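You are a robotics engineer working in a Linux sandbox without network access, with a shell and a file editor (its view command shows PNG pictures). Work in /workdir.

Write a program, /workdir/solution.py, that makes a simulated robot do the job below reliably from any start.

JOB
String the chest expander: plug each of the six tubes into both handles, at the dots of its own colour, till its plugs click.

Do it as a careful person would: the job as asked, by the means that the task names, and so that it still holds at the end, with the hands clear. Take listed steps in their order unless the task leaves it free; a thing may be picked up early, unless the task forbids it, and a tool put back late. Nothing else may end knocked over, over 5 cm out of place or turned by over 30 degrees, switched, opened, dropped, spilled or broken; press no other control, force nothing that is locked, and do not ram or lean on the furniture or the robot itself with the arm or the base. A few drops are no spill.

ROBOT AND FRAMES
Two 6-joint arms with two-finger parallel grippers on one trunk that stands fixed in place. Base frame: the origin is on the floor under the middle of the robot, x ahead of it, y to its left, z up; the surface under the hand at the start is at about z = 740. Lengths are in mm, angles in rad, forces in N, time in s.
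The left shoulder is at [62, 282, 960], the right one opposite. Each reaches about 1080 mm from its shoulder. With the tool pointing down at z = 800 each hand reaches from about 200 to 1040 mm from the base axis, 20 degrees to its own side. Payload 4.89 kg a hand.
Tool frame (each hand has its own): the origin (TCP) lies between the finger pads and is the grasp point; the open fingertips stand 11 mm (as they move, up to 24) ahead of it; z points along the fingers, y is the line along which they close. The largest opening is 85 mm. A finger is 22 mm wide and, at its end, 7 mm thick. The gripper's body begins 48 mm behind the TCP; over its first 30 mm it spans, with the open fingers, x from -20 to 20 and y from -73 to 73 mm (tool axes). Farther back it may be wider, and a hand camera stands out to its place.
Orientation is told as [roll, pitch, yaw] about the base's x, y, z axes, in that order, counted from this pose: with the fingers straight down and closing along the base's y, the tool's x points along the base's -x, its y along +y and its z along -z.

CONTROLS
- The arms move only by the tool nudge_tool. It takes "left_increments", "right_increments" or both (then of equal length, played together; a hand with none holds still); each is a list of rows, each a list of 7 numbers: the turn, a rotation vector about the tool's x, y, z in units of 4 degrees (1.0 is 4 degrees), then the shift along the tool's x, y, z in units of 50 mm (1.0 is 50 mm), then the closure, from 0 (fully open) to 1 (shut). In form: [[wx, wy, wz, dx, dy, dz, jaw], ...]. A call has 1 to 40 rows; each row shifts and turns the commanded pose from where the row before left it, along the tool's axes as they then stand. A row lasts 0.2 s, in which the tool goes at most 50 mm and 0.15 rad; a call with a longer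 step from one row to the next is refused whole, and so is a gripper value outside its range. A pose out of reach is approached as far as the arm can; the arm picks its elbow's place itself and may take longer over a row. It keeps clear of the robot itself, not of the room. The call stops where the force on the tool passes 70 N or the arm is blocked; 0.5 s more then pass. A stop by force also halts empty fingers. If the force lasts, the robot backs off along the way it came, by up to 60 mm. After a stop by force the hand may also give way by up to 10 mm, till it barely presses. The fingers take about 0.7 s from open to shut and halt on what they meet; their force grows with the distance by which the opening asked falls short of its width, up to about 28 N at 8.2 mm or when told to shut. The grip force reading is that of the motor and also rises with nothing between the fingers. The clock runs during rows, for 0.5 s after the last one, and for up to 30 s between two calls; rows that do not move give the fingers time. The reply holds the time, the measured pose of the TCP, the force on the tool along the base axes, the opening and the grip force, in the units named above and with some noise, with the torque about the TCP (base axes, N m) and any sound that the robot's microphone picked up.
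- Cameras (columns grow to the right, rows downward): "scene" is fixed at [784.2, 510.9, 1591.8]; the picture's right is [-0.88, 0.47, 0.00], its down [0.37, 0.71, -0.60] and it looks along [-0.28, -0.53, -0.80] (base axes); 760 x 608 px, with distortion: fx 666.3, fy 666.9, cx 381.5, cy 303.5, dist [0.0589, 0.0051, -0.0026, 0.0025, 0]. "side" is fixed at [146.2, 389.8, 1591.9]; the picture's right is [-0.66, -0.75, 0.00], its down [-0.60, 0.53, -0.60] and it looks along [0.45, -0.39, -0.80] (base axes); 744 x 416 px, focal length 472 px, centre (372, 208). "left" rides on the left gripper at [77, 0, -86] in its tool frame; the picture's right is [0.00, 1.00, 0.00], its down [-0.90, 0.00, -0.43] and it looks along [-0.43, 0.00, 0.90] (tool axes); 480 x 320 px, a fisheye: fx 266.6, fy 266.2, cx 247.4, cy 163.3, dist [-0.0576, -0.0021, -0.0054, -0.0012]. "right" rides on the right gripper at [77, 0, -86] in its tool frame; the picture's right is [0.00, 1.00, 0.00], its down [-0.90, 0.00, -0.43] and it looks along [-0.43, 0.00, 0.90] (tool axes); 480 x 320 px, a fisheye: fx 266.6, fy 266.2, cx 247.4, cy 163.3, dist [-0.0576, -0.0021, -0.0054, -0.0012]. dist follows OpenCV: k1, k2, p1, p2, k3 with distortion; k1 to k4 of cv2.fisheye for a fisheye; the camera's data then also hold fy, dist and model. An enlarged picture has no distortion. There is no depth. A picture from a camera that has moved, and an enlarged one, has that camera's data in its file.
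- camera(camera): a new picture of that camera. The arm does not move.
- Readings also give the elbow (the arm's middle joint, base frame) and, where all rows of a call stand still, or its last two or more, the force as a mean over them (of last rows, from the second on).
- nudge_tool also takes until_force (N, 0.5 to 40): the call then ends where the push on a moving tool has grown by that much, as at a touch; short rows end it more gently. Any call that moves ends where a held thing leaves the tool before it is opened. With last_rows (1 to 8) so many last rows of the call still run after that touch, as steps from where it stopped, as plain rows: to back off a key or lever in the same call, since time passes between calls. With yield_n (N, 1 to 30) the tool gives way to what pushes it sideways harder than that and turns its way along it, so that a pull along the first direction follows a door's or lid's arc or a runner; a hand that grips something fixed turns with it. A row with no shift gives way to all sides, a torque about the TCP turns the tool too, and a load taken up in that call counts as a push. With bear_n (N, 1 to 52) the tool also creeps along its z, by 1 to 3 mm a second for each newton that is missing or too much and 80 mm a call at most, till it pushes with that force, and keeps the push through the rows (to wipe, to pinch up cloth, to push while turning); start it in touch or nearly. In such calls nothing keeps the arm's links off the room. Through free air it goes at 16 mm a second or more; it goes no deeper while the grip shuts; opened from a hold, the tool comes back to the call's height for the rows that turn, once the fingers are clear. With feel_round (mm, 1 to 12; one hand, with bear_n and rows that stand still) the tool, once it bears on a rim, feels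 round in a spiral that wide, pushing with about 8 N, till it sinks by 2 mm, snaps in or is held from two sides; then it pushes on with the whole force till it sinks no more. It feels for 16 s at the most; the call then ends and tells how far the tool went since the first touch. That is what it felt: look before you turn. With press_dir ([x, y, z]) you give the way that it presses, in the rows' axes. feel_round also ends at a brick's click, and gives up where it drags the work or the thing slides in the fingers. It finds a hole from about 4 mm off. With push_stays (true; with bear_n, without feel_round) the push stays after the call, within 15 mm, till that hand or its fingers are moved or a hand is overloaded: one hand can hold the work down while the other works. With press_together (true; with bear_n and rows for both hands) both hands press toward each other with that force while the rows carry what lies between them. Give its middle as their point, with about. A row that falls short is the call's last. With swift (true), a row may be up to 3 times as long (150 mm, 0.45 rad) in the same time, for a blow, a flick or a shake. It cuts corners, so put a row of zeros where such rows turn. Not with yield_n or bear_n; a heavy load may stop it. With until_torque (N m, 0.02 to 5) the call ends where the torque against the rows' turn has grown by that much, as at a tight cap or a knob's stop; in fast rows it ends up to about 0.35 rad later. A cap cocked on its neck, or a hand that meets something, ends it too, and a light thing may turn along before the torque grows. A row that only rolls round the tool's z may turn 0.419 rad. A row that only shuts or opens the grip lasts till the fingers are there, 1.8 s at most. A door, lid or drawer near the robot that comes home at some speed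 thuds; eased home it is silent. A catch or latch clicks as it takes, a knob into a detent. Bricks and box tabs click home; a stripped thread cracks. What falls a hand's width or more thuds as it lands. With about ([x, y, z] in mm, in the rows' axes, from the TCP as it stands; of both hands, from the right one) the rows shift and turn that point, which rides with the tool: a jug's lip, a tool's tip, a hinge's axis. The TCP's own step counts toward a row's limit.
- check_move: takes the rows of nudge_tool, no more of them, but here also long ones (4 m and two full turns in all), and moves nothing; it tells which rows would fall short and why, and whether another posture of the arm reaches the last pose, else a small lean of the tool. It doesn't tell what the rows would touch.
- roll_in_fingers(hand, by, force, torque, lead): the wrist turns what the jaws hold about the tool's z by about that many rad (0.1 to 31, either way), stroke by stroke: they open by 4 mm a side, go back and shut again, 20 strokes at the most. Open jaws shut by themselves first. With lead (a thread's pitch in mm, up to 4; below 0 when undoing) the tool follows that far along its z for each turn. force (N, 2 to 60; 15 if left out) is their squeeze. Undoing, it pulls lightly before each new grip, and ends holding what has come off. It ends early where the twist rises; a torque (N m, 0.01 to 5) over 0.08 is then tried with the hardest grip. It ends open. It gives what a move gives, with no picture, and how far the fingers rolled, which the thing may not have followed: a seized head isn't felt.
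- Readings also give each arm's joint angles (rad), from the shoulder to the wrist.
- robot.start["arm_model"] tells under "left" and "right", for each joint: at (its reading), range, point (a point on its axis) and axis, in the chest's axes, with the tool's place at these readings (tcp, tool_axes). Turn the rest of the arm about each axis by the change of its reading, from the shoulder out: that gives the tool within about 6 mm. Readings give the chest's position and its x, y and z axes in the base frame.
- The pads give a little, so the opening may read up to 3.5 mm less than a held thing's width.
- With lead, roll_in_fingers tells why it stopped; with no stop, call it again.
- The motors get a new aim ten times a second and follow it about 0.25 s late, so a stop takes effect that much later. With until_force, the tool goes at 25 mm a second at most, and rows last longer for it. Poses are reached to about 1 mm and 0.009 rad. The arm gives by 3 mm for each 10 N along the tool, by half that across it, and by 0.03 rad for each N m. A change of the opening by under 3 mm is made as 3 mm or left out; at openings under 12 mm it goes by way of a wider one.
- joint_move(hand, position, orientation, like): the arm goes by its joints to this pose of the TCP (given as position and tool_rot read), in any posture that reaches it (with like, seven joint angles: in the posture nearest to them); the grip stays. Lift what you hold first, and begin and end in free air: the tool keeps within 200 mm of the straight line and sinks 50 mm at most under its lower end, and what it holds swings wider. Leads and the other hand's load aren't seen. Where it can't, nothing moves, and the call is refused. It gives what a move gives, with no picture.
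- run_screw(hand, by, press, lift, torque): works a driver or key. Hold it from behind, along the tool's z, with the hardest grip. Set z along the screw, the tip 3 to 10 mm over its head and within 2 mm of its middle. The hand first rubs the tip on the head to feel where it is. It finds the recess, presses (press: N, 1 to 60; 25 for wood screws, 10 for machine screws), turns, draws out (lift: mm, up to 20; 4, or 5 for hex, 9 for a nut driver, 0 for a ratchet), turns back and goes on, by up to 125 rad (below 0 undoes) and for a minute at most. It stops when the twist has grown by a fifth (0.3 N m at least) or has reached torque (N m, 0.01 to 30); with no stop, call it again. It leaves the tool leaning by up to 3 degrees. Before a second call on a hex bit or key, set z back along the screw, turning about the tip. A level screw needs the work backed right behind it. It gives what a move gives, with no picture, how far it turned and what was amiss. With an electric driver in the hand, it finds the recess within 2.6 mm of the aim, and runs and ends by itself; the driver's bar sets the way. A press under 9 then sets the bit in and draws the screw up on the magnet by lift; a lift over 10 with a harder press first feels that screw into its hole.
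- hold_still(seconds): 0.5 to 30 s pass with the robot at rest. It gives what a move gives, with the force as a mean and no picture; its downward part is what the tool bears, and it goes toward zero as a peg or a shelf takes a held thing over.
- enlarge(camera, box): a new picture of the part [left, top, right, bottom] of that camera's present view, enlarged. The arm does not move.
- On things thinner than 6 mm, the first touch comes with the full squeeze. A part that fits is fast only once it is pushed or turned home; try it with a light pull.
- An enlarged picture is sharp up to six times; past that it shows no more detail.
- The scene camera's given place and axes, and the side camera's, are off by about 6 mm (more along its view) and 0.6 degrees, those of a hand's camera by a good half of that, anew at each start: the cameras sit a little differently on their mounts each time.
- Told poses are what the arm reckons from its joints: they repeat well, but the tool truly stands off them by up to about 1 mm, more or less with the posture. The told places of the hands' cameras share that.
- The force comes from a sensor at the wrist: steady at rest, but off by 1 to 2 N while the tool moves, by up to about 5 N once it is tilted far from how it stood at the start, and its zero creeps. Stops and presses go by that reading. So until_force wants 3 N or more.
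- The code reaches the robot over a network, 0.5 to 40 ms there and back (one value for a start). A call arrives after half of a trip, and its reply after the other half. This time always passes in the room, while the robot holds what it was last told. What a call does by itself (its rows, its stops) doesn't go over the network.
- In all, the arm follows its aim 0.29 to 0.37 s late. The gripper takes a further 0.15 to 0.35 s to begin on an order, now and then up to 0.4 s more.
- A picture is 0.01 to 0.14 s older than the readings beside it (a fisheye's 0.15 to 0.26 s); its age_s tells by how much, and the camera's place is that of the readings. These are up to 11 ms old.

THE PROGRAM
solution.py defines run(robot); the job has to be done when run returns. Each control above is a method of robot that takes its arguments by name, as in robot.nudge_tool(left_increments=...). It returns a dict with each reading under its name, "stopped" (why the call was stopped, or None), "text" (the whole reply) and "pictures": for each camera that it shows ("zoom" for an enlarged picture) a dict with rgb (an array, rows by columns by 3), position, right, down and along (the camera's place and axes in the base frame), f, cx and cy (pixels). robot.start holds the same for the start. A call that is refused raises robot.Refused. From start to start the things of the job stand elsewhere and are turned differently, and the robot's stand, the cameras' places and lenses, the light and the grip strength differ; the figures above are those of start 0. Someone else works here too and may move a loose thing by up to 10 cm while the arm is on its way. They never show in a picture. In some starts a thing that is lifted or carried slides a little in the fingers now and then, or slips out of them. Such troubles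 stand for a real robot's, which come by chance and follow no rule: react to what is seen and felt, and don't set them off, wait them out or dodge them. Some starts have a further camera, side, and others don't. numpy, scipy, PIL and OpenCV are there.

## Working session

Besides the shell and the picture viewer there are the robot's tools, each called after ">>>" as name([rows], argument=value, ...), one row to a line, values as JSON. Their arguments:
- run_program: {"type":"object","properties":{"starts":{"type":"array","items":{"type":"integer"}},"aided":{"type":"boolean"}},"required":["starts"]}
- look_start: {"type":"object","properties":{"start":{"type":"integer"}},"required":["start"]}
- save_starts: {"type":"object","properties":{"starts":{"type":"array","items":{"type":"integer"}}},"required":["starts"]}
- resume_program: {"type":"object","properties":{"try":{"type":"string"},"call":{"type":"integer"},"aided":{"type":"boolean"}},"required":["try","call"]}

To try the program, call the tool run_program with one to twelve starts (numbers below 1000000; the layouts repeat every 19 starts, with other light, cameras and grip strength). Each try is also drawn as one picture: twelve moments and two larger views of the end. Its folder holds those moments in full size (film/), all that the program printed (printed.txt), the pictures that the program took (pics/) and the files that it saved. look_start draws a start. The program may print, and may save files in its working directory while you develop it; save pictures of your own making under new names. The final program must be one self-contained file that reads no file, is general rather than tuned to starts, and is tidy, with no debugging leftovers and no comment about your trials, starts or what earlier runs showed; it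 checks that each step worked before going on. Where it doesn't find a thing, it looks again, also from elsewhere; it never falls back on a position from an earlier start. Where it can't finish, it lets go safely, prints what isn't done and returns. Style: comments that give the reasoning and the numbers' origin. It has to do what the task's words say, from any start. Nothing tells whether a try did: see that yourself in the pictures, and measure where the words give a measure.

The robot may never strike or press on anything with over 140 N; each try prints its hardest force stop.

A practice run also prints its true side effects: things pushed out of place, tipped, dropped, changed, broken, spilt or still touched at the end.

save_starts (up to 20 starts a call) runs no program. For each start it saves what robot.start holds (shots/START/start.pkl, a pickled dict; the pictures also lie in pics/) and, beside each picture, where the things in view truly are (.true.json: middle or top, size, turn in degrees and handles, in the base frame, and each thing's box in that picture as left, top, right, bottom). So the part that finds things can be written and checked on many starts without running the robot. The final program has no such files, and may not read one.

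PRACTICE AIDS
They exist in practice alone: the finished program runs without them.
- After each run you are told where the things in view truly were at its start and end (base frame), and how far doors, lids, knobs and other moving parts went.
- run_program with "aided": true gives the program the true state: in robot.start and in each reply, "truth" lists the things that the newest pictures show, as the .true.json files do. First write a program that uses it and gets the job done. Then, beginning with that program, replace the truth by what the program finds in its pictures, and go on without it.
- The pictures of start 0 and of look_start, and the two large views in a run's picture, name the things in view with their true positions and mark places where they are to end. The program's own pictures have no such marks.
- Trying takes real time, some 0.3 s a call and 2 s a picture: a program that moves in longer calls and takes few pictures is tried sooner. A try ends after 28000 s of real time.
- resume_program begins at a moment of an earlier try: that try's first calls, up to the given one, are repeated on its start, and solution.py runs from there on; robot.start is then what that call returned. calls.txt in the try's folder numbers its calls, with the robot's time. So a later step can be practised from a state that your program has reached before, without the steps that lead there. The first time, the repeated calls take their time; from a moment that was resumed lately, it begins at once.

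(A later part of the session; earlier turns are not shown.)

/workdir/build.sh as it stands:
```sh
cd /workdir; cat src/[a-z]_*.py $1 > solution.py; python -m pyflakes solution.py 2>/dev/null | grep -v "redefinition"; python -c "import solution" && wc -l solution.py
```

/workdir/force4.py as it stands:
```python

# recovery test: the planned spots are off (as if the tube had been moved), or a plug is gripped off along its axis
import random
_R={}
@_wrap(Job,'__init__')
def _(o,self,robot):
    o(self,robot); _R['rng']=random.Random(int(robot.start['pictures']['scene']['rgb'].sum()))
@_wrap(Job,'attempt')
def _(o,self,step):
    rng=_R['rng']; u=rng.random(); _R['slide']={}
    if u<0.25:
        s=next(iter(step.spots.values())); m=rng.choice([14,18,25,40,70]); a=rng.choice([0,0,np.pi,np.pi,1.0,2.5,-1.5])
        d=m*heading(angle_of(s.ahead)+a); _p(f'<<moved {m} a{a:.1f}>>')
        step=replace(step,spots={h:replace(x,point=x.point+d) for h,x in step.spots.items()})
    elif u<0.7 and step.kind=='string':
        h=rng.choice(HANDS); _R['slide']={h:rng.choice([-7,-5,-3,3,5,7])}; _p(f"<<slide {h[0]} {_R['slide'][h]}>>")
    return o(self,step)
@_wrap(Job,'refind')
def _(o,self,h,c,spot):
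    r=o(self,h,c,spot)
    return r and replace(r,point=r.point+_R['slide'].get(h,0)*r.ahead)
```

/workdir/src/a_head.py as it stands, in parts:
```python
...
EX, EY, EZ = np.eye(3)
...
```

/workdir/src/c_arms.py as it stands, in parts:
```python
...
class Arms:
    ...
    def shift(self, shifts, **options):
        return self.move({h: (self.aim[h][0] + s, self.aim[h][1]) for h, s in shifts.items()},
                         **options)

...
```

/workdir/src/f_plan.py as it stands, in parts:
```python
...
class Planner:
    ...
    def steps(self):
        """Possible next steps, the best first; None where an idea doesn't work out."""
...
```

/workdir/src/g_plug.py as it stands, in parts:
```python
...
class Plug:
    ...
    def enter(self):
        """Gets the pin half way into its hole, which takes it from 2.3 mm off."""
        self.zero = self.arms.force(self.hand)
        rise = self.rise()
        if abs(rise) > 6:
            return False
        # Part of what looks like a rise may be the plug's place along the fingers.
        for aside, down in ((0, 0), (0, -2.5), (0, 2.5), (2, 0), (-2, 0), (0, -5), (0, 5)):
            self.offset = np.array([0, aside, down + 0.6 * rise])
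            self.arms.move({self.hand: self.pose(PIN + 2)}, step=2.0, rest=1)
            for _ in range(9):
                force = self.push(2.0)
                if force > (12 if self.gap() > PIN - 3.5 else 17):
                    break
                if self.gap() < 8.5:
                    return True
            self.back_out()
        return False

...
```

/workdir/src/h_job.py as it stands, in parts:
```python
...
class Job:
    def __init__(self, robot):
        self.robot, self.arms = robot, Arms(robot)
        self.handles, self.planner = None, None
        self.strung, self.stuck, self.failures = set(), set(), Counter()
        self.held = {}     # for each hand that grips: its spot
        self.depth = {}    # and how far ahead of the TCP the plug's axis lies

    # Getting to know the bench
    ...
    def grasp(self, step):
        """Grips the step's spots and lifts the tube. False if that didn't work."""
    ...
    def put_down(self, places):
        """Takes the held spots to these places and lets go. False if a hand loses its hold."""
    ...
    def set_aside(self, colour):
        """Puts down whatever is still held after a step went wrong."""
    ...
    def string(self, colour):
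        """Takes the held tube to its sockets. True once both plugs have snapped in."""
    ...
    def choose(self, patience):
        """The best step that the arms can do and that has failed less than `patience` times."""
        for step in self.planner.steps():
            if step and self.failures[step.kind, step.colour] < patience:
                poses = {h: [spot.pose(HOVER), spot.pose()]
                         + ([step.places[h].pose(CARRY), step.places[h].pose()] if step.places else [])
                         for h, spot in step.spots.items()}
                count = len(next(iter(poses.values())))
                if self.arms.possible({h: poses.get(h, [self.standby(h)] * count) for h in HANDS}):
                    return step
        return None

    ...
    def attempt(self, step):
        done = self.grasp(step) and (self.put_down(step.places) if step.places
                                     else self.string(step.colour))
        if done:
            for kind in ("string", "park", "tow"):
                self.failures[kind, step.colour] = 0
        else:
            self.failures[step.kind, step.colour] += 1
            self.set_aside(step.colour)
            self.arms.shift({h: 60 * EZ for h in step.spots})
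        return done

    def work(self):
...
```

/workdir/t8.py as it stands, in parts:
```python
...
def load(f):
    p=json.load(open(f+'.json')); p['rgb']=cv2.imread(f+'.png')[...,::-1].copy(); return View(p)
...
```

>>> run_program(starts=[1108,1109,1110,1111,1112,1113,1114,1115])

```text
start 1108: the program ran to its end; ended at 636 s after 537 calls; force stops 0; side effects: none; picture: runs/019_start1108/film.png
truly, at the start (base frame, mm): yellow tube middle [657.0, 55.0, 745.0]; yellow plug middle [660.0, 232.0, 747.0], turned -174.0 degrees; yellow plug middle [655.0, -121.0, 747.0], turned -3.0 degrees; red tube middle [570.0, -120.0, 745.0]; red plug middle [567.0, 57.0, 747.0], turned -179.0 degrees; red plug middle [575.0, -296.0, 747.0], turned 1.0 degrees; green tube middle [747.0, -24.0, 748.0]; green plug middle [734.0, 152.0, 747.0], turned 1.0 degrees; green plug middle [762.0, -200.0, 747.0], turned -174.0 degrees; blue tube middle [536.0, 39.0, 745.0]; blue plug middle [523.0, 215.0, 747.0], turned -175.0 degrees; blue plug middle [550.0, -137.0, 747.0], turned 4.0 degrees; purple tube middle [718.0, -89.0, 748.0]; purple plug middle [706.0, 87.0, 747.0], turned 179.0 degrees; purple plug middle [752.0, -261.0, 747.0], turned -6.0 degrees; black tube middle [735.0, -181.0, 745.0]
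truly, at the end (base frame, mm): yellow tube middle [790.0, -69.0, 757.0]; yellow plug middle [790.0, 105.0, 770.0], turned 34.0 degrees; yellow plug middle [790.0, -243.0, 770.0], turned -127.0 degrees; red tube middle [827.0, -70.0, 760.0]; red plug middle [819.0, 104.0, 770.0], turned 84.0 degrees; red plug middle [819.0, -243.0, 770.0], turned 111.0 degrees; green tube middle [844.0, -70.0, 756.0]; green plug middle [847.0, 103.0, 770.0], turned 12.0 degrees; green plug middle [848.0, -243.0, 770.0], turned 170.0 degrees; blue tube middle [874.0, -70.0, 756.0]; blue plug middle [876.0, 104.0, 770.0], turned 115.0 degrees; blue plug middle [876.0, -243.0, 770.0], turned 49.0 degrees; purple tube middle [905.0, -69.0, 757.0]; purple plug middle [906.0, 104.0, 770.0], turned -179.0 degrees; purple plug middle [906.0, -243.0, 770.0], turned 1.0 degrees; black tube middle [935.0, -70.0, 757.0]
s:blu p:gre s:gre t:pur s:red t:pur <<slide r 7>> [rise r -6.25] [back l 7.5] [back r 20.3] s:blaFAIL(305) <<slide r -7>> [rise r 9.0] [back l 6.9] [back r 21.0] s:blaFAIL(360) <<slide r 5>> [rise r -5.25] s:yel p:bla s:bla <<slide l 5>> [rise l -5.25] s:pur | peak 21 grip 44 t 636 All six tubes are strung.

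start 1109: the program ran to its end; ended at 722 s after 604 calls; force stops 0; side effects: none; picture: runs/019_start1109/film.png
truly, at the start (base frame, mm): yellow tube middle [796.0, 58.0, 745.0]; yellow plug middle [657.0, 164.0, 747.0], turned -132.0 degrees; yellow plug middle [955.0, -13.0, 747.0], turned 74.0 degrees; red tube middle [555.0, -134.0, 745.0]; red plug middle [585.0, 40.0, 747.0], turned 170.0 degrees; red plug middle [526.0, -308.0, 747.0], turned -10.0 degrees; green tube middle [776.0, 6.0, 749.0]; green plug middle [761.0, 182.0, 747.0], turned -163.0 degrees; green plug middle [798.0, -169.0, 747.0], turned 8.0 degrees; blue tube middle [605.0, -23.0, 745.0]; blue plug middle [606.0, 153.0, 747.0], turned -179.0 degrees; blue plug middle [605.0, -200.0, 747.0], turned -1.0 degrees; purple tube middle [692.0, -84.0, 745.0]; purple plug middle [706.0, 91.0, 747.0], turned 176.0 degrees; purple plug middle [678.0, -260.0, 747.0], turned -6.0 degrees; black tube middle [620.0, -137.0, 745.0]
truly, at the end (base frame, mm): yellow tube middle [786.0, -69.0, 757.0]; yellow plug middle [789.0, 104.0, 770.0], turned 3.0 degrees; yellow plug middle [789.0, -243.0, 770.0], turned 5.0 degrees; red tube middle [822.0, -70.0, 756.0]; red plug middle [818.0, 104.0, 770.0], turned 172.0 degrees; red plug middle [819.0, -243.0, 770.0], turned 22.0 degrees; green tube middle [841.0, -70.0, 760.0]; green plug middle [847.0, 104.0, 770.0], turned 5.0 degrees; green plug middle [847.0, -244.0, 770.0], turned 173.0 degrees; blue tube middle [875.0, -70.0, 756.0]; blue plug middle [876.0, 104.0, 770.0], turned 174.0 degrees; blue plug middle [876.0, -243.0, 770.0], turned 32.0 degrees; purple tube middle [906.0, -70.0, 757.0]; purple plug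 middle [906.0, 104.0, 770.0], turned 32.0 degrees; purple plug middle [905.0, -244.0, 770.0], turned 10.0 degrees; black tube middle [932.0, -70.0, 758.0]
<<moved 14 a3.1>> t:gre p:gre p:yel <<slide r 7>> [rise r -4.25] [regrip r -3.5] s:gre <<slide r -5>> [rise r 4.5] s:red <<slide l 7>> [rise l -6.75] [back l 19.6] [back r 19.2] s:yelFAIL(266) <<slide r 7>> [rise r -6.0] [regrip r 7.3] [back l -1.1] [pop] [back r -3.6] [regrip r -3.6] s:yelFAIL(311) p:bla s:bla <<slide l 3>> [rise l -3.0] s:pur <<slide r -5>> [rise r 4.25] s:blu p:yel [rise r 2.25] s:yel | peak 31 grip 42 t 722 All six tubes are strung.

start 1110: the program ran to its end; ended at 973 s after 766 calls; force stops 0; side effects: none; picture: runs/019_start1110/film.png
truly, at the start (base frame, mm): yellow tube middle [592.0, -18.0, 745.0]; yellow plug middle [560.0, 155.0, 747.0], turned -166.0 degrees; yellow plug middle [624.0, -192.0, 747.0], turned 9.0 degrees; red tube middle [476.0, -69.0, 745.0]; red plug middle [441.0, 104.0, 747.0], turned -168.0 degrees; red plug middle [511.0, -242.0, 747.0], turned 11.0 degrees; green tube middle [725.0, -79.0, 745.0]; green plug middle [689.0, 94.0, 747.0], turned 8.0 degrees; green plug middle [766.0, -250.0, 747.0], turned -169.0 degrees; blue tube middle [679.0, 25.0, 745.0]; blue plug middle [630.0, 195.0, 747.0], turned -164.0 degrees; blue plug middle [732.0, -143.0, 747.0], turned 18.0 degrees; purple tube middle [649.0, -168.0, 745.0]; purple plug middle [637.0, 8.0, 747.0], turned -180.0 degrees; purple plug middle [669.0, -344.0, 747.0], turned 6.0 degrees; black tube middle [694.0, -200.0, 753.0]
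truly, at the end (base frame, mm): yellow tube middle [734.0, -119.0, 756.0]; yellow plug middle [739.0, 54.0, 770.0], turned 71.0 degrees; yellow plug middle [740.0, -293.0, 770.0], turned 144.0 degrees; red tube middle [771.0, -120.0, 759.0]; red plug middle [768.0, 55.0, 770.0], turned 169.0 degrees; red plug middle [769.0, -294.0, 770.0], turned 1.0 degrees; green tube middle [802.0, -120.0, 756.0]; green plug middle [798.0, 54.0, 770.0], turned 39.0 degrees; green plug middle [798.0, -293.0, 770.0], turned 164.0 degrees; blue tube middle [828.0, -119.0, 756.0]; blue plug middle [827.0, 54.0, 770.0], turned 76.0 degrees; blue plug middle [826.0, -293.0, 770.0], turned 144.0 degrees; purple tube middle [855.0, -120.0, 757.0]; purple plug middle [855.0, 54.0, 770.0], turned 24.0 degrees; purple plug middle [856.0, -294.0, 770.0], turned -179.0 degrees; black tube middle [891.0, -119.0, 760.0]
p:bla <<moved 40 a3.1>> [refind r] s:blaFAIL(71) <<slide r 7>> [rise r -6.0] [regrip r 8.0] [back l 0.1] [pop] [back r -3.8] [regrip r -3.8] s:blaFAIL(80) p:gre <<slide l -3>> [rise l 3.25] [back l 17.6] s:blu <<slide l -3>> [rise l 2.5] s:gre <<slide r -7>> [rise r 9.0] [back l 6.1] [back r 19.8] s:redFAIL(351) <<slide l -7>> [rise l 9.0] [back l 20.9] [back r 19.7] s:redFAIL(408) <<moved 18 a3.1>> [rise l 6.0] [back l 17.9] [back l 12.2] [back l 12.0] [back l 11.7] [back l 12.3] [rise r -4.75] [regrip l 5.5] [back l 5.9] [regrip l 5.9] [pop] [back r 7.3] s:yelFAIL(456) s:yel <<moved 40 a0.0>> [refind l] p:redFAIL(667) <<moved 40 a3.1>> [refind r] p:redFAIL(676) t:bla <<moved 18 a3.1>> p:bla s:bla <<slide r 5>> [rise r -5.0] s:pur t:red s:red | peak 50 grip 41 t 973 All six tubes are strung.

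start 1111: the program ran to its end; ended at 578 s after 498 calls; force stops 0; side effects: none; picture: runs/019_start1111/film.png
truly, at the start (base frame, mm): yellow tube middle [624.0, 32.0, 749.0]; yellow plug middle [566.0, 198.0, 747.0], turned -165.0 degrees; yellow plug middle [705.0, -124.0, 747.0], turned 17.0 degrees; red tube middle [493.0, -4.0, 745.0]; red plug middle [460.0, 169.0, 747.0], turned -169.0 degrees; red plug middle [526.0, -177.0, 747.0], turned 11.0 degrees; green tube middle [772.0, 41.0, 745.0]; green plug middle [715.0, 208.0, 747.0], turned -162.0 degrees; green plug middle [832.0, -125.0, 747.0], turned 19.0 degrees; blue tube middle [587.0, -41.0, 745.0]; blue plug middle [567.0, 135.0, 747.0], turned -172.0 degrees; blue plug middle [605.0, -216.0, 747.0], turned 6.0 degrees; purple tube middle [782.0, -142.0, 750.0]; purple plug middle [854.0, 19.0, 747.0], turned -24.0 degrees; purple plug middle [709.0, -302.0, 747.0], turned 158.0 degrees; black tube middle [643.0, -126.0, 745.0]
truly, at the end (base frame, mm): yellow tube middle [786.0, -70.0, 757.0]; yellow plug middle [789.0, 104.0, 770.0], turned 177.0 degrees; yellow plug middle [789.0, -244.0, 770.0], turned 1.0 degrees; red tube middle [822.0, -70.0, 756.0]; red plug middle [819.0, 103.0, 770.0], turned 175.0 degrees; red plug middle [818.0, -243.0, 770.0], turned 6.0 degrees; green tube middle [853.0, -70.0, 756.0]; green plug middle [848.0, 103.0, 770.0], turned 95.0 degrees; green plug middle [848.0, -243.0, 770.0], turned 104.0 degrees; blue tube middle [877.0, -70.0, 757.0]; blue plug middle [877.0, 103.0, 770.0], turned -3.0 degrees; blue plug middle [876.0, -244.0, 770.0], turned 12.0 degrees; purple tube middle [917.0, -70.0, 763.0]; purple plug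 middle [906.0, 104.0, 770.0], turned 0.0 degrees; purple plug middle [905.0, -244.0, 770.0], turned -180.0 degrees; black tube middle [931.0, -70.0, 756.0]
p:pur s:gre <<slide l 7>> [rise l -6.25] [back l 20.6] [back r 20.2] s:redFAIL(128) <<moved 40 a2.5>> [refind l] [refind r] s:redFAIL(174) <<moved 40 a-1.5>> [refind l] [refind r] p:yelFAIL(183) <<moved 18 a0.0>> p:yel <<slide r 3>> [rise r -3.25] s:bla <<moved 70 a2.5>> [refind l] [refind r] s:purFAIL(286) <<slide l -5>> [rise l 4.75] s:pur <<slide l 3>> [rise l -2.25] s:blu <<moved 14 a2.5>> [rise l 4.25] [back l 17.4] [rise r -2.5] s:yel p:red s:red | peak 21 grip 34 t 578 All six tubes are strung.

start 1112: the program ran to its end; ended at 933 s after 765 calls; force stops 0; side effects: none; picture: runs/019_start1112/film.png
truly, at the start (base frame, mm): yellow tube middle [536.0, 26.0, 747.0]; yellow plug middle [609.0, 186.0, 747.0], turned 158.0 degrees; yellow plug middle [460.0, -133.0, 747.0], turned -25.0 degrees; red tube middle [503.0, -19.0, 745.0]; red plug middle [511.0, 158.0, 747.0], turned 175.0 degrees; red plug middle [506.0, -195.0, 747.0], turned 3.0 degrees; green tube middle [719.0, 47.0, 745.0]; green plug middle [699.0, 222.0, 747.0], turned 3.0 degrees; green plug middle [757.0, -125.0, 747.0], turned -163.0 degrees; blue tube middle [540.0, -46.0, 749.0]; blue plug middle [508.0, 127.0, 757.0], turned 16.0 degrees; blue plug middle [554.0, -221.0, 747.0], turned -180.0 degrees; purple tube middle [689.0, -44.0, 745.0]; purple plug middle [658.0, 130.0, 747.0], turned 10.0 degrees; purple plug middle [725.0, -217.0, 747.0], turned -164.0 degrees; black tube middle [591.0, -96.0, 745.0]
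truly, at the end (base frame, mm): yellow tube middle [739.0, -70.0, 757.0]; yellow plug middle [740.0, 104.0, 770.0], turned 60.0 degrees; yellow plug middle [739.0, -244.0, 770.0], turned 180.0 degrees; red tube middle [772.0, -70.0, 757.0]; red plug middle [769.0, 104.0, 770.0], turned 61.0 degrees; red plug middle [769.0, -244.0, 770.0], turned 97.0 degrees; green tube middle [791.0, -70.0, 760.0]; green plug middle [798.0, 104.0, 770.0], turned 18.0 degrees; green plug middle [797.0, -244.0, 770.0], turned 166.0 degrees; blue tube middle [834.0, -70.0, 761.0]; blue plug middle [827.0, 104.0, 770.0], turned 0.0 degrees; blue plug middle [826.0, -244.0, 770.0], turned -180.0 degrees; purple tube middle [857.0, -70.0, 757.0]; purple plug middle [856.0, 104.0, 770.0], turned 41.0 degrees; purple plug middle [856.0, -244.0, 770.0], turned 27.0 degrees; black tube middle [889.0, -70.0, 756.0]
s:bla <<moved 14 a0.0>> [rise l -3.75] [rise r 4.0] [back r 18.2] [back r 18.7] [back r 18.2] [back r 12.5] [back r 9.9] [back r 18.8] [back r 19.0] [back l 7.5] [back r 20.9] s:purFAIL(100) <<slide r -3>> [rise r 2.5] [back r 16.8] s:pur t:gre <<slide l 7>> [rise l -6.25] [back l 20.3] [back r 20.0] s:greFAIL(294) <<slide l -3>> [rise l 3.0] s:gre t:blu s:blu p:yel s:red <<moved 40 a0.0>> [refind l] s:yelFAIL(587) <<slide r -5>> [rise r 3.75] [back r 7.5] [back r 8.2] [back r 17.6] [back r 12.6] [back r 12.3] [back r 15.4] [back r 16.1] [back l 6.3] [back r 17.3] s:yelFAIL(595) <<moved 25 a0.0>> [refind l] p:yelFAIL(700) p:yel <<slide l 5>> [rise l -5.0] [regrip l 8.5] [back l -3.8] [regrip l -3.8] [back r 7.2] s:yelFAIL(738) p:yel <<moved 70 a-1.5>> [refind l] [refind r] s:yelFAIL(862) s:yel | peak 26 grip 31 t 933 All six tubes are strung.

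start 1113: the program ran to its end; ended at 818 s after 698 calls; force stops 0; side effects: none; picture: runs/019_start1113/film.png
truly, at the start (base frame, mm): yellow tube middle [718.0, -62.0, 749.0]; yellow plug middle [673.0, 109.0, 747.0], turned 12.0 degrees; yellow plug middle [767.0, -231.0, 747.0], turned -162.0 degrees; red tube middle [598.0, -215.0, 749.0]; red plug middle [709.0, -80.0, 758.0], turned -33.0 degrees; red plug middle [468.0, -335.0, 747.0], turned 131.0 degrees; green tube middle [670.0, -121.0, 745.0]; green plug middle [654.0, 55.0, 747.0], turned -175.0 degrees; green plug middle [683.0, -297.0, 747.0], turned 4.0 degrees; blue tube middle [496.0, -93.0, 745.0]; blue plug middle [557.0, 73.0, 747.0], turned 159.0 degrees; blue plug middle [441.0, -260.0, 747.0], turned -15.0 degrees; purple tube middle [709.0, -233.0, 745.0]; purple plug middle [734.0, -58.0, 747.0], turned 7.0 degrees; purple plug middle [691.0, -408.0, 747.0], turned 175.0 degrees; black tube middle [478.0, -104.0, 749.0]
truly, at the end (base frame, mm): yellow tube middle [746.0, -169.0, 759.0]; yellow plug middle [740.0, 5.0, 770.0], turned 0.0 degrees; yellow plug middle [739.0, -344.0, 770.0], turned -179.0 degrees; red tube middle [778.0, -170.0, 758.0]; red plug middle [769.0, 3.0, 770.0], turned 2.0 degrees; red plug middle [769.0, -343.0, 770.0], turned 180.0 degrees; green tube middle [801.0, -170.0, 756.0]; green plug middle [798.0, 4.0, 770.0], turned 148.0 degrees; green plug middle [798.0, -344.0, 770.0], turned 61.0 degrees; blue tube middle [827.0, -170.0, 756.0]; blue plug middle [827.0, 4.0, 770.0], turned 145.0 degrees; blue plug middle [827.0, -344.0, 770.0], turned 47.0 degrees; purple tube middle [854.0, -170.0, 757.0]; purple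 plug middle [856.0, 5.0, 770.0], turned 7.0 degrees; purple plug middle [855.0, -344.0, 770.0], turned 99.0 degrees; black tube middle [892.0, -169.0, 761.0]
p:red <<moved 14 a1.0>> p:yel p:bla <<slide r -5>> [rise r 4.75] [back r 8.5] [back r 9.3] [back r 17.5] [back r 13.1] [back r 13.2] [back r 8.9] [back r 19.5] [back l 6.6] [back r 19.5] [stop 227.3 in row 5 (right hand): the force on the tool changed] s:blaFAIL(126) <<slide l -3>> [rise l 2.25] [back l 16.6] s:bla s:blu p:pur <<moved 25 a0.0>> [refind l] s:purFAIL(399) <<slide l 7>> [rise l -6.0] [regrip l 7.3] [back l -3.2] [regrip l -3.2] [back r 5.9] s:purFAIL(407) p:pur <<slide r 5>> [rise r -4.75] [regrip r -4.2] s:pur <<slide r -5>> [rise r 4.5] s:gre <<moved 40 a1.0>> [refind l] [refind r] s:redFAIL(662) <<slide l 3>> [rise l -2.75] s:red p:yel <<slide r -3>> s:yel | peak 27 grip 37 t 818 All six tubes are strung.

start 1114: the program ran to its end; ended at 517 s after 460 calls; force stops 0; side effects: none; picture: runs/019_start1114/film.png
truly, at the start (base frame, mm): yellow tube middle [725.0, -3.0, 745.0]; yellow plug middle [682.0, 168.0, 747.0], turned -164.0 degrees; yellow plug middle [767.0, -175.0, 747.0], turned 13.0 degrees; red tube middle [543.0, -15.0, 745.0]; red plug middle [544.0, 161.0, 747.0], turned 179.0 degrees; red plug middle [543.0, -192.0, 747.0], turned 0.0 degrees; green tube middle [723.0, -71.0, 745.0]; green plug middle [685.0, 101.0, 747.0], turned 12.0 degrees; green plug middle [758.0, -244.0, 747.0], turned -169.0 degrees; blue tube middle [581.0, -86.0, 745.0]; blue plug middle [575.0, 91.0, 747.0], turned -1.0 degrees; blue plug middle [601.0, -261.0, 747.0], turned -172.0 degrees; purple tube middle [699.0, -149.0, 748.0]; purple plug middle [739.0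, 22.0, 747.0], turned -167.0 degrees; purple plug middle [665.0, -322.0, 747.0], turned -10.0 degrees; black tube middle [690.0, -207.0, 748.0]
truly, at the end (base frame, mm): yellow tube middle [789.0, -120.0, 757.0]; yellow plug middle [789.0, 54.0, 770.0], turned 179.0 degrees; yellow plug middle [790.0, -294.0, 770.0], turned 14.0 degrees; red tube middle [821.0, -119.0, 756.0]; red plug middle [819.0, 54.0, 770.0], turned 117.0 degrees; red plug middle [819.0, -293.0, 770.0], turned 58.0 degrees; green tube middle [844.0, -120.0, 759.0]; green plug middle [847.0, 55.0, 770.0], turned 40.0 degrees; green plug middle [848.0, -294.0, 770.0], turned 153.0 degrees; blue tube middle [877.0, -119.0, 756.0]; blue plug middle [877.0, 55.0, 770.0], turned 20.0 degrees; blue plug middle [877.0, -293.0, 770.0], turned 133.0 degrees; purple tube middle [905.0, -119.0, 757.0]; purple plug middle [905.0, 55.0, 770.0], turned 12.0 degrees; purple plug middle [906.0, -293.0, 770.0], turned 177.0 degrees; black tube middle [928.0, -119.0, 757.0]
<<moved 25 a3.1>> [refind r] s:bluFAIL(37) <<slide r 5>> [rise r -4.75] s:blu s:red p:bla s:bla p:pur <<slide l 7>> [rise l -6.0] [regrip l -3.6] s:pur t:gre s:gre <<slide l 5>> [rise l -3.5] s:yel | peak 22 grip 40 t 517 All six tubes are strung.

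start 1115: the program ran to its end; ended at 1283 s after 1112 calls; force stops 0; side effects: none; picture: runs/019_start1115/film.png
truly, at the start (base frame, mm): yellow tube middle [740.0, 87.0, 747.0]; yellow plug middle [705.0, 259.0, 747.0], turned -162.0 degrees; yellow plug middle [748.0, -88.0, 747.0], turned -22.0 degrees; red tube middle [505.0, 16.0, 745.0]; red plug middle [514.0, 192.0, 747.0], turned 177.0 degrees; red plug middle [496.0, -161.0, 747.0], turned -3.0 degrees; green tube middle [758.0, -15.0, 745.0]; green plug middle [683.0, 144.0, 747.0], turned 29.0 degrees; green plug middle [813.0, -182.0, 747.0], turned -166.0 degrees; blue tube middle [599.0, -10.0, 745.0]; blue plug middle [594.0, 166.0, 747.0], turned -177.0 degrees; blue plug middle [605.0, -187.0, 747.0], turned 1.0 degrees; purple tube middle [729.0, -25.0, 749.0]; purple plug middle [748.0, 151.0, 747.0], turned -178.0 degrees; purple plug middle [711.0, -200.0, 747.0], turned -7.0 degrees; black tube middle [642.0, -84.0, 745.0]
truly, at the end (base frame, mm): yellow tube middle [740.0, 87.0, 747.0]; yellow plug middle [705.0, 259.0, 747.0], turned -162.0 degrees; yellow plug middle [748.0, -88.0, 747.0], turned -22.0 degrees; red tube middle [645.0, -101.0, 745.0]; red plug middle [642.0, 75.0, 747.0], turned -179.0 degrees; red plug middle [642.0, -278.0, 747.0], turned -3.0 degrees; green tube middle [758.0, -15.0, 745.0]; green plug middle [683.0, 144.0, 747.0], turned 29.0 degrees; green plug middle [813.0, -182.0, 747.0], turned -166.0 degrees; blue tube middle [876.0, -69.0, 758.0]; blue plug middle [876.0, 105.0, 770.0], turned 128.0 degrees; blue plug middle [877.0, -244.0, 770.0], turned -60.0 degrees; purple tube middle [729.0, -25.0, 749.0]; purple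 plug middle [748.0, 151.0, 747.0], turned -178.0 degrees; purple plug middle [711.0, -200.0, 747.0], turned -7.0 degrees; black tube middle [931.0, -70.0, 757.0]
<<moved 40 a-1.5>> [refind l] [refind r] s:blaFAIL(36) s:bla s:blu <<moved 70 a-1.5>> [refind r] t:purFAIL(162) <<moved 70 a2.5>> [refind r] t:purFAIL(171) p:red p:red p:red p:red p:red p:red p:red <<moved 70 a3.1>> [refind r] p:redFAIL(386) p:red p:red p:red p:red p:red <<moved 18 a1.0>> [refind l] [refind r] p:redFAIL(538) p:red p:red p:red p:red p:red p:red p:red p:red p:red p:red p:red p:red p:red p:red <<moved 18 a3.1>> p:red p:red p:red p:red p:red p:red <<moved 18 a0.0>> p:red p:red p:red <<moved 25 a2.5>> [refind l] [refind r] p:redFAIL(1215) p:red p:red | peak 21 grip 31 t 1282 Not strung: yellow, red, green, purple.
```

```bash
cd /workdir && python - <<'EOF'
def sub(p,old,new):
    s=open(p).read(); assert s.count(old)==1,(p,old); open(p,'w').write(s.replace(old,new))
p='src/h_job.py'
sub(p,'''        self.strung, self.stuck, self.failures = set(), set(), Counter()
        self.held = {}     # for each hand that grips: its spot
        self.depth = {}    # and how far ahead of the TCP the plug's axis lies
''','''        self.strung, self.stuck = set(), set()
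        self.tries = Counter()   # how often each step was begun since a tube was last strung
        self.held = {}           # for each hand that grips: its spot
        self.depth = {}          # and how far ahead of the TCP the plug's axis lies
''')
sub(p,'''        """The best step that the arms can do and that has failed less than `patience` times."""
        for step in self.planner.steps():
            if step and self.failures[step.kind, step.colour] < patience:
''','''        """The best step that the arms can do and that was begun less than `patience` times.

        Steps that worked count too, so that one which gains nothing isn't done for ever.
        """
        for step in self.planner.steps():
            if step and self.tries[step.kind, step.colour] < patience:
''')
sub(p,'''        done = self.grasp(step) and (self.put_down(step.places) if step.places
                                     else self.string(step.colour))
        if done:
            for kind in ("string", "park", "tow"):
                self.failures[kind, step.colour] = 0
        else:
            self.failures[step.kind, step.colour] += 1
            self.set_aside(step.colour)
            self.arms.shift({h: 60 * EZ for h in step.spots})
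        return done
''','''        self.tries[step.kind, step.colour] += 1
        done = self.grasp(step) and (self.put_down(step.places) if step.places
                                     else self.string(step.colour))
        if not done:
            self.set_aside(step.colour)
            self.arms.shift({h: 60 * EZ for h in step.spots})
        elif step.places:
            self.tries["string", step.colour] = 0    # the tube lies anew
        else:
            self.tries.clear()
        return done
''')
p='src/g_plug.py'
sub(p,'''        if abs(rise) > 6:
            return False
        # Part of what looks like a rise may be the plug's place along the fingers.
        for aside''','''        if abs(rise) > 5:
            return False
        # A plug that has slid along its axis looks just like one that has risen. Allowing
        # for about half of each leaves 2.5 mm at most, which the search and the gaps bear.
        self.home = (self.home[0] + 0.5 * rise * self.inward, self.home[1])
        for aside''')
EOF
sh build.sh "dbg.py force4.py"
python - <<'EOF'
import pickle,glob,numpy as np,os
os.chdir('/workdir')
R=[(x['rise'],f[5:-8],x['colour']) for f in sorted(glob.glob('runs/01[45678]*/log.pkl')) for x in pickle.load(open(f,'rb'))['hand'] if 'rise' in x]
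r=np.array([x[0] for x in R]); print(len(r),np.percentile(r,[0,1,10,50,90,99,100])); print([x for x in R if abs(x[0])>2.5])
EOF
```

```text
1426 solution.py
376 [-2.75   -2.     -0.75    0.      1.25    2.8125  9.    ]
[(np.float64(-2.75), '015_start37', 'yellow'), (np.float64(9.0), '016_start43', 'yellow'), (np.float64(9.0), '017_start1005', 'blue'), (np.float64(3.75), '017_start1011', 'red'), (np.float64(4.0), '018_start1103', 'green')]
```

>>> run_program(starts=[1115,1109,1110,1112,1113,1116,1117,1118])

```text
start 1115: the program ran to its end; ended at 574 s after 511 calls; force stops 1, the hardest at 95 N; side effects: none; picture: runs/020_start1115/film.png
truly, at the start (base frame, mm): yellow tube middle [740.0, 87.0, 747.0]; yellow plug middle [705.0, 259.0, 747.0], turned -162.0 degrees; yellow plug middle [748.0, -88.0, 747.0], turned -22.0 degrees; red tube middle [505.0, 16.0, 745.0]; red plug middle [514.0, 192.0, 747.0], turned 177.0 degrees; red plug middle [496.0, -161.0, 747.0], turned -3.0 degrees; green tube middle [758.0, -15.0, 745.0]; green plug middle [683.0, 144.0, 747.0], turned 29.0 degrees; green plug middle [813.0, -182.0, 747.0], turned -166.0 degrees; blue tube middle [599.0, -10.0, 745.0]; blue plug middle [594.0, 166.0, 747.0], turned -177.0 degrees; blue plug middle [605.0, -187.0, 747.0], turned 1.0 degrees; purple tube middle [729.0, -25.0, 749.0]; purple plug middle [748.0, 151.0, 747.0], turned -178.0 degrees; purple plug middle [711.0, -200.0, 747.0], turned -7.0 degrees; black tube middle [642.0, -84.0, 745.0]
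truly, at the end (base frame, mm): yellow tube middle [784.0, -69.0, 759.0]; yellow plug middle [789.0, 105.0, 770.0], turned 180.0 degrees; yellow plug middle [790.0, -243.0, 770.0], turned 0.0 degrees; red tube middle [821.0, -69.0, 757.0]; red plug middle [819.0, 105.0, 770.0], turned 166.0 degrees; red plug middle [819.0, -243.0, 770.0], turned 12.0 degrees; green tube middle [840.0, -70.0, 761.0]; green plug middle [848.0, 104.0, 770.0], turned 130.0 degrees; green plug middle [848.0, -243.0, 770.0], turned 26.0 degrees; blue tube middle [883.0, -70.0, 758.0]; blue plug middle [876.0, 104.0, 770.0], turned 172.0 degrees; blue plug middle [877.0, -244.0, 770.0], turned 102.0 degrees; purple tube middle [908.0, -69.0, 756.0]; purple plug middle [905.0, 104.0, 770.0], turned 10.0 degrees; purple plug middle [906.0, -243.0, 770.0], turned 16.0 degrees; black tube middle [934.0, -70.0, 757.0]
<<moved 14 a2.5>> [back l 15.9] s:bla <<moved 40 a3.1>> [refind r] s:bluFAIL(100) s:blu t:pur <<moved 14 a2.5>> p:pur <<moved 18 a1.0>> [refind l] [refind r] s:purFAIL(226) <<moved 18 a0.0>> [rise l -8.25] [back l 19.9] [back r 21.2] s:purFAIL(234) <<moved 18 a0.0>> p:pur <<moved 14 a0.0>> [rise l -2.5] [rise r 4.5] [back r 16.9] s:pur [stop 385.9 in row 8 (left hand): the force on the tool passed i] t:yel s:gre s:red s:yel | peak 21 grip 31 t 574 All six tubes are strung.

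start 1109: the program ran to its end; ended at 529 s after 455 calls; force stops 0; side effects: none; picture: runs/020_start1109/film.png
truly, at the start (base frame, mm): yellow tube middle [796.0, 58.0, 745.0]; yellow plug middle [657.0, 164.0, 747.0], turned -132.0 degrees; yellow plug middle [955.0, -13.0, 747.0], turned 74.0 degrees; red tube middle [555.0, -134.0, 745.0]; red plug middle [585.0, 40.0, 747.0], turned 170.0 degrees; red plug middle [526.0, -308.0, 747.0], turned -10.0 degrees; green tube middle [776.0, 6.0, 749.0]; green plug middle [761.0, 182.0, 747.0], turned -163.0 degrees; green plug middle [798.0, -169.0, 747.0], turned 8.0 degrees; blue tube middle [605.0, -23.0, 745.0]; blue plug middle [606.0, 153.0, 747.0], turned -179.0 degrees; blue plug middle [605.0, -200.0, 747.0], turned -1.0 degrees; purple tube middle [692.0, -84.0, 745.0]; purple plug middle [706.0, 91.0, 747.0], turned 176.0 degrees; purple plug middle [678.0, -260.0, 747.0], turned -6.0 degrees; black tube middle [620.0, -137.0, 745.0]
truly, at the end (base frame, mm): yellow tube middle [789.0, -70.0, 758.0]; yellow plug middle [790.0, 104.0, 770.0], turned 148.0 degrees; yellow plug middle [789.0, -244.0, 770.0], turned 22.0 degrees; red tube middle [822.0, -70.0, 756.0]; red plug middle [819.0, 104.0, 770.0], turned 149.0 degrees; red plug middle [819.0, -243.0, 770.0], turned 14.0 degrees; green tube middle [846.0, -70.0, 757.0]; green plug middle [847.0, 104.0, 770.0], turned 31.0 degrees; green plug middle [847.0, -244.0, 770.0], turned 171.0 degrees; blue tube middle [876.0, -70.0, 758.0]; blue plug middle [877.0, 104.0, 770.0], turned -177.0 degrees; blue plug middle [877.0, -244.0, 770.0], turned 34.0 degrees; purple tube middle [906.0, -70.0, 756.0]; purple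 plug middle [906.0, 104.0, 770.0], turned 20.0 degrees; purple plug middle [905.0, -244.0, 770.0], turned 167.0 degrees; black tube middle [934.0, -70.0, 757.0]
t:gre p:gre p:yel <<slide l 3>> [rise l -2.75] s:gre s:red <<slide r 3>> [rise r -2.5] s:yel p:bla s:bla s:pur s:blu | peak 20 grip 42 t 529 All six tubes are strung.

start 1110: the program ran to its end; ended at 553 s after 450 calls; force stops 0; side effects: none; picture: runs/020_start1110/film.png
truly, at the start (base frame, mm): yellow tube middle [592.0, -18.0, 745.0]; yellow plug middle [560.0, 155.0, 747.0], turned -166.0 degrees; yellow plug middle [624.0, -192.0, 747.0], turned 9.0 degrees; red tube middle [476.0, -69.0, 745.0]; red plug middle [441.0, 104.0, 747.0], turned -168.0 degrees; red plug middle [511.0, -242.0, 747.0], turned 11.0 degrees; green tube middle [725.0, -79.0, 745.0]; green plug middle [689.0, 94.0, 747.0], turned 8.0 degrees; green plug middle [766.0, -250.0, 747.0], turned -169.0 degrees; blue tube middle [679.0, 25.0, 745.0]; blue plug middle [630.0, 195.0, 747.0], turned -164.0 degrees; blue plug middle [732.0, -143.0, 747.0], turned 18.0 degrees; purple tube middle [649.0, -168.0, 745.0]; purple plug middle [637.0, 8.0, 747.0], turned -180.0 degrees; purple plug middle [669.0, -344.0, 747.0], turned 6.0 degrees; black tube middle [694.0, -200.0, 753.0]
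truly, at the end (base frame, mm): yellow tube middle [736.0, -120.0, 756.0]; yellow plug middle [740.0, 54.0, 770.0], turned 170.0 degrees; yellow plug middle [740.0, -293.0, 770.0], turned 24.0 degrees; red tube middle [772.0, -120.0, 756.0]; red plug middle [769.0, 53.0, 770.0], turned 161.0 degrees; red plug middle [769.0, -294.0, 770.0], turned 12.0 degrees; green tube middle [792.0, -119.0, 760.0]; green plug middle [797.0, 55.0, 770.0], turned 8.0 degrees; green plug middle [798.0, -293.0, 770.0], turned 164.0 degrees; blue tube middle [831.0, -119.0, 757.0]; blue plug middle [827.0, 55.0, 770.0], turned 57.0 degrees; blue plug middle [827.0, -293.0, 770.0], turned 158.0 degrees; purple tube middle [856.0, -120.0, 756.0]; purple plug middle [856.0, 54.0, 770.0], turned 58.0 degrees; purple plug middle [855.0, -294.0, 770.0], turned 140.0 degrees; black tube middle [890.0, -119.0, 760.0]
p:bla <<moved 40 a3.1>> [refind r] s:blaFAIL(70) <<slide r 7>> [rise r -6.75] [back l 6.6] [back r 19.9] s:blaFAIL(79) s:pur <<slide l -3>> [rise l 2.25] s:bla p:gre s:blu <<slide r -3>> [rise r 2.25] s:gre <<moved 14 a3.1>> [rise l 2.5] [rise r -3.75] s:red s:yel | peak 20 grip 41 t 553 All six tubes are strung.

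start 1112: the program ran to its end; ended at 625 s after 532 calls; force stops 0; side effects: none; picture: runs/020_start1112/film.png
truly, at the start (base frame, mm): yellow tube middle [536.0, 26.0, 747.0]; yellow plug middle [609.0, 186.0, 747.0], turned 158.0 degrees; yellow plug middle [460.0, -133.0, 747.0], turned -25.0 degrees; red tube middle [503.0, -19.0, 745.0]; red plug middle [511.0, 158.0, 747.0], turned 175.0 degrees; red plug middle [506.0, -195.0, 747.0], turned 3.0 degrees; green tube middle [719.0, 47.0, 745.0]; green plug middle [699.0, 222.0, 747.0], turned 3.0 degrees; green plug middle [757.0, -125.0, 747.0], turned -163.0 degrees; blue tube middle [540.0, -46.0, 749.0]; blue plug middle [508.0, 127.0, 757.0], turned 16.0 degrees; blue plug middle [554.0, -221.0, 747.0], turned -180.0 degrees; purple tube middle [689.0, -44.0, 745.0]; purple plug middle [658.0, 130.0, 747.0], turned 10.0 degrees; purple plug middle [725.0, -217.0, 747.0], turned -164.0 degrees; black tube middle [591.0, -96.0, 745.0]
truly, at the end (base frame, mm): yellow tube middle [732.0, -70.0, 759.0]; yellow plug middle [739.0, 104.0, 770.0], turned 180.0 degrees; yellow plug middle [739.0, -244.0, 770.0], turned 1.0 degrees; red tube middle [771.0, -70.0, 758.0]; red plug middle [769.0, 104.0, 770.0], turned -172.0 degrees; red plug middle [768.0, -244.0, 770.0], turned 2.0 degrees; green tube middle [799.0, -70.0, 756.0]; green plug middle [798.0, 104.0, 770.0], turned 48.0 degrees; green plug middle [798.0, -243.0, 770.0], turned 124.0 degrees; blue tube middle [829.0, -70.0, 756.0]; blue plug middle [827.0, 104.0, 770.0], turned 161.0 degrees; blue plug middle [827.0, -243.0, 770.0], turned 4.0 degrees; purple tube middle [858.0, -69.0, 756.0]; purple plug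 middle [856.0, 104.0, 770.0], turned 3.0 degrees; purple plug middle [856.0, -243.0, 770.0], turned 176.0 degrees; black tube middle [887.0, -71.0, 756.0]
s:bla <<moved 14 a0.0>> [rise l -3.25] [rise r 3.75] [back r 16.3] s:pur t:gre s:gre p:blu <<slide r 5>> [rise r -4.5] s:blu <<moved 25 a-1.5>> [refind l] [refind r] p:yelFAIL(361) p:yel <<moved 40 a1.0>> [refind l] [refind r] s:redFAIL(402) <<slide l 7>> [rise l -7.0] [back l 19.7] [back r 20.1] s:redFAIL(410) s:yel <<moved 25 a0.0>> [refind l] s:redFAIL(518) <<moved 25 a0.0>> [refind l] s:redFAIL(526) p:red <<slide l 5>> [rise l -4.75] s:red | peak 23 grip 31 t 625 All six tubes are strung.

start 1113: the program ran to its end; ended at 645 s after 555 calls; force stops 0; side effects: none; picture: runs/020_start1113/film.png
truly, at the start (base frame, mm): yellow tube middle [718.0, -62.0, 749.0]; yellow plug middle [673.0, 109.0, 747.0], turned 12.0 degrees; yellow plug middle [767.0, -231.0, 747.0], turned -162.0 degrees; red tube middle [598.0, -215.0, 749.0]; red plug middle [709.0, -80.0, 758.0], turned -33.0 degrees; red plug middle [468.0, -335.0, 747.0], turned 131.0 degrees; green tube middle [670.0, -121.0, 745.0]; green plug middle [654.0, 55.0, 747.0], turned -175.0 degrees; green plug middle [683.0, -297.0, 747.0], turned 4.0 degrees; blue tube middle [496.0, -93.0, 745.0]; blue plug middle [557.0, 73.0, 747.0], turned 159.0 degrees; blue plug middle [441.0, -260.0, 747.0], turned -15.0 degrees; purple tube middle [709.0, -233.0, 745.0]; purple plug middle [734.0, -58.0, 747.0], turned 7.0 degrees; purple plug middle [691.0, -408.0, 747.0], turned 175.0 degrees; black tube middle [478.0, -104.0, 749.0]
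truly, at the end (base frame, mm): yellow tube middle [739.0, -170.0, 759.0]; yellow plug middle [740.0, 4.0, 770.0], turned -178.0 degrees; yellow plug middle [740.0, -344.0, 770.0], turned -2.0 degrees; red tube middle [779.0, -170.0, 761.0]; red plug middle [769.0, 3.0, 770.0], turned 0.0 degrees; red plug middle [769.0, -344.0, 770.0], turned -180.0 degrees; green tube middle [795.0, -170.0, 757.0]; green plug middle [798.0, 4.0, 770.0], turned 135.0 degrees; green plug middle [798.0, -344.0, 770.0], turned 19.0 degrees; blue tube middle [826.0, -169.0, 757.0]; blue plug middle [826.0, 5.0, 770.0], turned 99.0 degrees; blue plug middle [827.0, -343.0, 770.0], turned 30.0 degrees; purple tube middle [856.0, -169.0, 757.0]; purple plug middle [856.0, 5.0, 770.0], turned 5.0 degrees; purple plug middle [856.0, -343.0, 770.0], turned 170.0 degrees; black tube middle [892.0, -170.0, 760.0]
p:red <<moved 14 a1.0>> p:bla <<slide r 3>> [rise r -3.0] s:bla <<slide r -3>> [rise r 3.25] [back r 15.9] s:blu p:yel p:pur s:gre p:pur s:pur <<moved 25 a0.0>> [refind l] s:redFAIL(435) <<slide l 7>> [rise l -6.25] [back l 19.9] [back r 20.3] s:redFAIL(443) <<slide l 7>> [rise l -6.75] [back l 19.8] [back r 20.2] s:yelFAIL(486) <<slide r -3>> [rise r 2.25] s:yel s:red | peak 22 grip 37 t 645 All six tubes are strung.

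start 1116: the program ran to its end; ended at 569 s after 498 calls; force stops 0; side effects: none; picture: runs/020_start1116/film.png
truly, at the start (base frame, mm): yellow tube middle [688.0, 6.0, 746.0]; yellow plug middle [657.0, 179.0, 747.0], turned -172.0 degrees; yellow plug middle [741.0, -162.0, 747.0], turned 22.0 degrees; red tube middle [486.0, -61.0, 745.0]; red plug middle [490.0, 116.0, 747.0], turned 179.0 degrees; red plug middle [481.0, -237.0, 747.0], turned -2.0 degrees; green tube middle [657.0, -108.0, 751.0]; green plug middle [576.0, 48.0, 747.0], turned 22.0 degrees; green plug middle [752.0, -256.0, 748.0], turned -134.0 degrees; blue tube middle [565.0, -78.0, 745.0]; blue plug middle [562.0, 98.0, 747.0], turned -1.0 degrees; blue plug middle [566.0, -255.0, 747.0], turned -180.0 degrees; purple tube middle [754.0, -152.0, 752.0]; purple plug middle [876.0, -31.0, 747.0], turned -74.0 degrees; purple plug middle [679.0, -307.0, 747.0], turned 166.0 degrees; black tube middle [680.0, -180.0, 748.0]
truly, at the end (base frame, mm): yellow tube middle [739.0, -120.0, 757.0]; yellow plug middle [739.0, 54.0, 770.0], turned 15.0 degrees; yellow plug middle [740.0, -294.0, 770.0], turned 31.0 degrees; red tube middle [772.0, -120.0, 757.0]; red plug middle [769.0, 54.0, 770.0], turned 156.0 degrees; red plug middle [769.0, -294.0, 770.0], turned 9.0 degrees; green tube middle [798.0, -120.0, 758.0]; green plug middle [798.0, 54.0, 770.0], turned 3.0 degrees; green plug middle [798.0, -294.0, 770.0], turned 176.0 degrees; blue tube middle [834.0, -120.0, 759.0]; blue plug middle [827.0, 54.0, 770.0], turned 125.0 degrees; blue plug middle [827.0, -294.0, 770.0], turned 35.0 degrees; purple tube middle [852.0, -120.0, 759.0]; purple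 plug middle [855.0, 54.0, 770.0], turned 180.0 degrees; purple plug middle [855.0, -294.0, 770.0], turned 0.0 degrees; black tube middle [882.0, -120.0, 758.0]
p:gre p:pur s:pur <<slide r 3>> [rise r -2.5] s:blu <<moved 40 a0.0>> [refind l] p:blaFAIL(224) p:bla <<moved 25 a2.5>> [refind l] [refind r] s:blaFAIL(263) s:bla <<slide r -5>> [rise r 4.25] s:gre <<slide r 3>> [rise r -5.25] [back l 6.6] [back r 19.5] s:yelFAIL(392) <<slide l -3>> [rise l 4.75] [back l 15.1] s:red s:yel | peak 21 grip 25 t 569 All six tubes are strung.

start 1117: the program ran to its end; ended at 709 s after 610 calls; force stops 0; side effects: none; picture: runs/020_start1117/film.png
truly, at the start (base frame, mm): yellow tube middle [655.0, -23.0, 745.0]; yellow plug middle [655.0, 153.0, 747.0], turned -176.0 degrees; yellow plug middle [655.0, -200.0, 747.0], turned -2.0 degrees; red tube middle [534.0, -69.0, 749.0]; red plug middle [500.0, 104.0, 747.0], turned 8.0 degrees; red plug middle [583.0, -238.0, 747.0], turned -146.0 degrees; green tube middle [733.0, 55.0, 752.0]; green plug middle [688.0, 225.0, 747.0], turned 16.0 degrees; green plug middle [776.0, -115.0, 749.0], turned -122.0 degrees; blue tube middle [559.0, -43.0, 745.0]; blue plug middle [588.0, 130.0, 747.0], turned -5.0 degrees; blue plug middle [513.0, -213.0, 747.0], turned 164.0 degrees; purple tube middle [757.0, -32.0, 745.0]; purple plug middle [743.0, 144.0, 747.0], turned -178.0 degrees; purple plug middle [770.0, -208.0, 747.0], turned 2.0 degrees; black tube middle [732.0, -134.0, 748.0]
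truly, at the end (base frame, mm): yellow tube middle [787.0, -70.0, 758.0]; yellow plug middle [789.0, 104.0, 770.0], turned 171.0 degrees; yellow plug middle [789.0, -244.0, 770.0], turned 3.0 degrees; red tube middle [821.0, -70.0, 757.0]; red plug middle [819.0, 104.0, 770.0], turned 161.0 degrees; red plug middle [819.0, -244.0, 770.0], turned 9.0 degrees; green tube middle [846.0, -70.0, 757.0]; green plug middle [848.0, 103.0, 770.0], turned 1.0 degrees; green plug middle [848.0, -244.0, 770.0], turned -180.0 degrees; blue tube middle [875.0, -70.0, 756.0]; blue plug middle [876.0, 104.0, 770.0], turned 105.0 degrees; blue plug middle [876.0, -244.0, 770.0], turned 70.0 degrees; purple tube middle [903.0, -70.0, 756.0]; purple plug middle [905.0, 103.0, 770.0], turned 2.0 degrees; purple plug middle [906.0, -244.0, 770.0], turned 15.0 degrees; black tube middle [941.0, -70.0, 761.0]
<<moved 40 a1.0>> [refind l] [refind r] p:redFAIL(36) p:red <<moved 70 a3.1>> [refind r] s:bluFAIL(73) <<slide r 3>> s:blu t:gre <<moved 25 a2.5>> [refind l] [refind r] s:redFAIL(167) s:red p:bla <<slide l -5>> [rise l 6.5] [back l 19.4] [back r 19.2] s:blaFAIL(270) <<moved 18 a3.1>> [rise l 9.0] [back l 20.9] [back r 19.3] s:blaFAIL(315) p:gre <<slide l 3>> [rise l -2.75] s:gre <<slide l -3>> [rise l 3.75] [back l 15.7] s:bla p:pur <<slide l 7>> [rise l -7.5] [back l 19.8] [back r 20.2] s:purFAIL(546) s:pur s:yel | peak 22 grip 30 t 709 All six tubes are strung.

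start 1118: the program ran to its end; ended at 655 s after 563 calls; force stops 0; side effects: none; picture: runs/020_start1118/film.png
truly, at the start (base frame, mm): yellow tube middle [599.0, -78.0, 748.0]; yellow plug middle [652.0, 90.0, 747.0], turned -15.0 degrees; yellow plug middle [536.0, -243.0, 747.0], turned 180.0 degrees; red tube middle [499.0, -254.0, 745.0]; red plug middle [484.0, -78.0, 747.0], turned -175.0 degrees; red plug middle [513.0, -430.0, 747.0], turned 5.0 degrees; green tube middle [631.0, -77.0, 748.0]; green plug middle [548.0, 78.0, 747.0], turned -137.0 degrees; green plug middle [699.0, -239.0, 747.0], turned 19.0 degrees; blue tube middle [470.0, -71.0, 745.0]; blue plug middle [508.0, 102.0, 747.0], turned 168.0 degrees; blue plug middle [435.0, -243.0, 747.0], turned 170.0 degrees; purple tube middle [531.0, -130.0, 748.0]; purple plug middle [452.0, 27.0, 747.0], turned -118.0 degrees; purple plug middle [592.0, -295.0, 747.0], turned 15.0 degrees; black tube middle [603.0, -279.0, 745.0]
truly, at the end (base frame, mm): yellow tube middle [689.0, -170.0, 756.0]; yellow plug middle [690.0, 4.0, 770.0], turned 141.0 degrees; yellow plug middle [690.0, -343.0, 770.0], turned 8.0 degrees; red tube middle [725.0, -170.0, 760.0]; red plug middle [718.0, 4.0, 770.0], turned -178.0 degrees; red plug middle [719.0, -344.0, 770.0], turned 8.0 degrees; green tube middle [743.0, -170.0, 756.0]; green plug middle [747.0, 3.0, 770.0], turned 26.0 degrees; green plug middle [747.0, -343.0, 770.0], turned 126.0 degrees; blue tube middle [782.0, -170.0, 759.0]; blue plug middle [777.0, 3.0, 770.0], turned 20.0 degrees; blue plug middle [777.0, -344.0, 770.0], turned -178.0 degrees; purple tube middle [804.0, -170.0, 756.0]; purple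 plug middle [806.0, 3.0, 770.0], turned 113.0 degrees; purple plug middle [806.0, -343.0, 770.0], turned 133.0 degrees; black tube middle [831.0, -170.0, 757.0]
p:gre <<slide r 7>> [rise r -3.5] [regrip r -3.4] s:gre p:yel s:yel <<moved 40 a2.5>> [refind l] [refind r] p:purFAIL(230) p:bla <<slide r 7>> [rise r -5.25] [back l 8.2] [back r 20.3] s:blaFAIL(269) <<slide r -7>> [back l 14.0] [rise r 8.5] [back l 7.0] [back r 20.2] s:blaFAIL(322) p:pur <<slide l 3>> [rise l -2.5] s:pur <<slide l 3>> [rise l -2.5] s:bla <<slide r 3>> s:blu <<slide l 5>> [rise l -4.75] s:red | peak 20 grip 44 t 655 All six tubes are strung.
```

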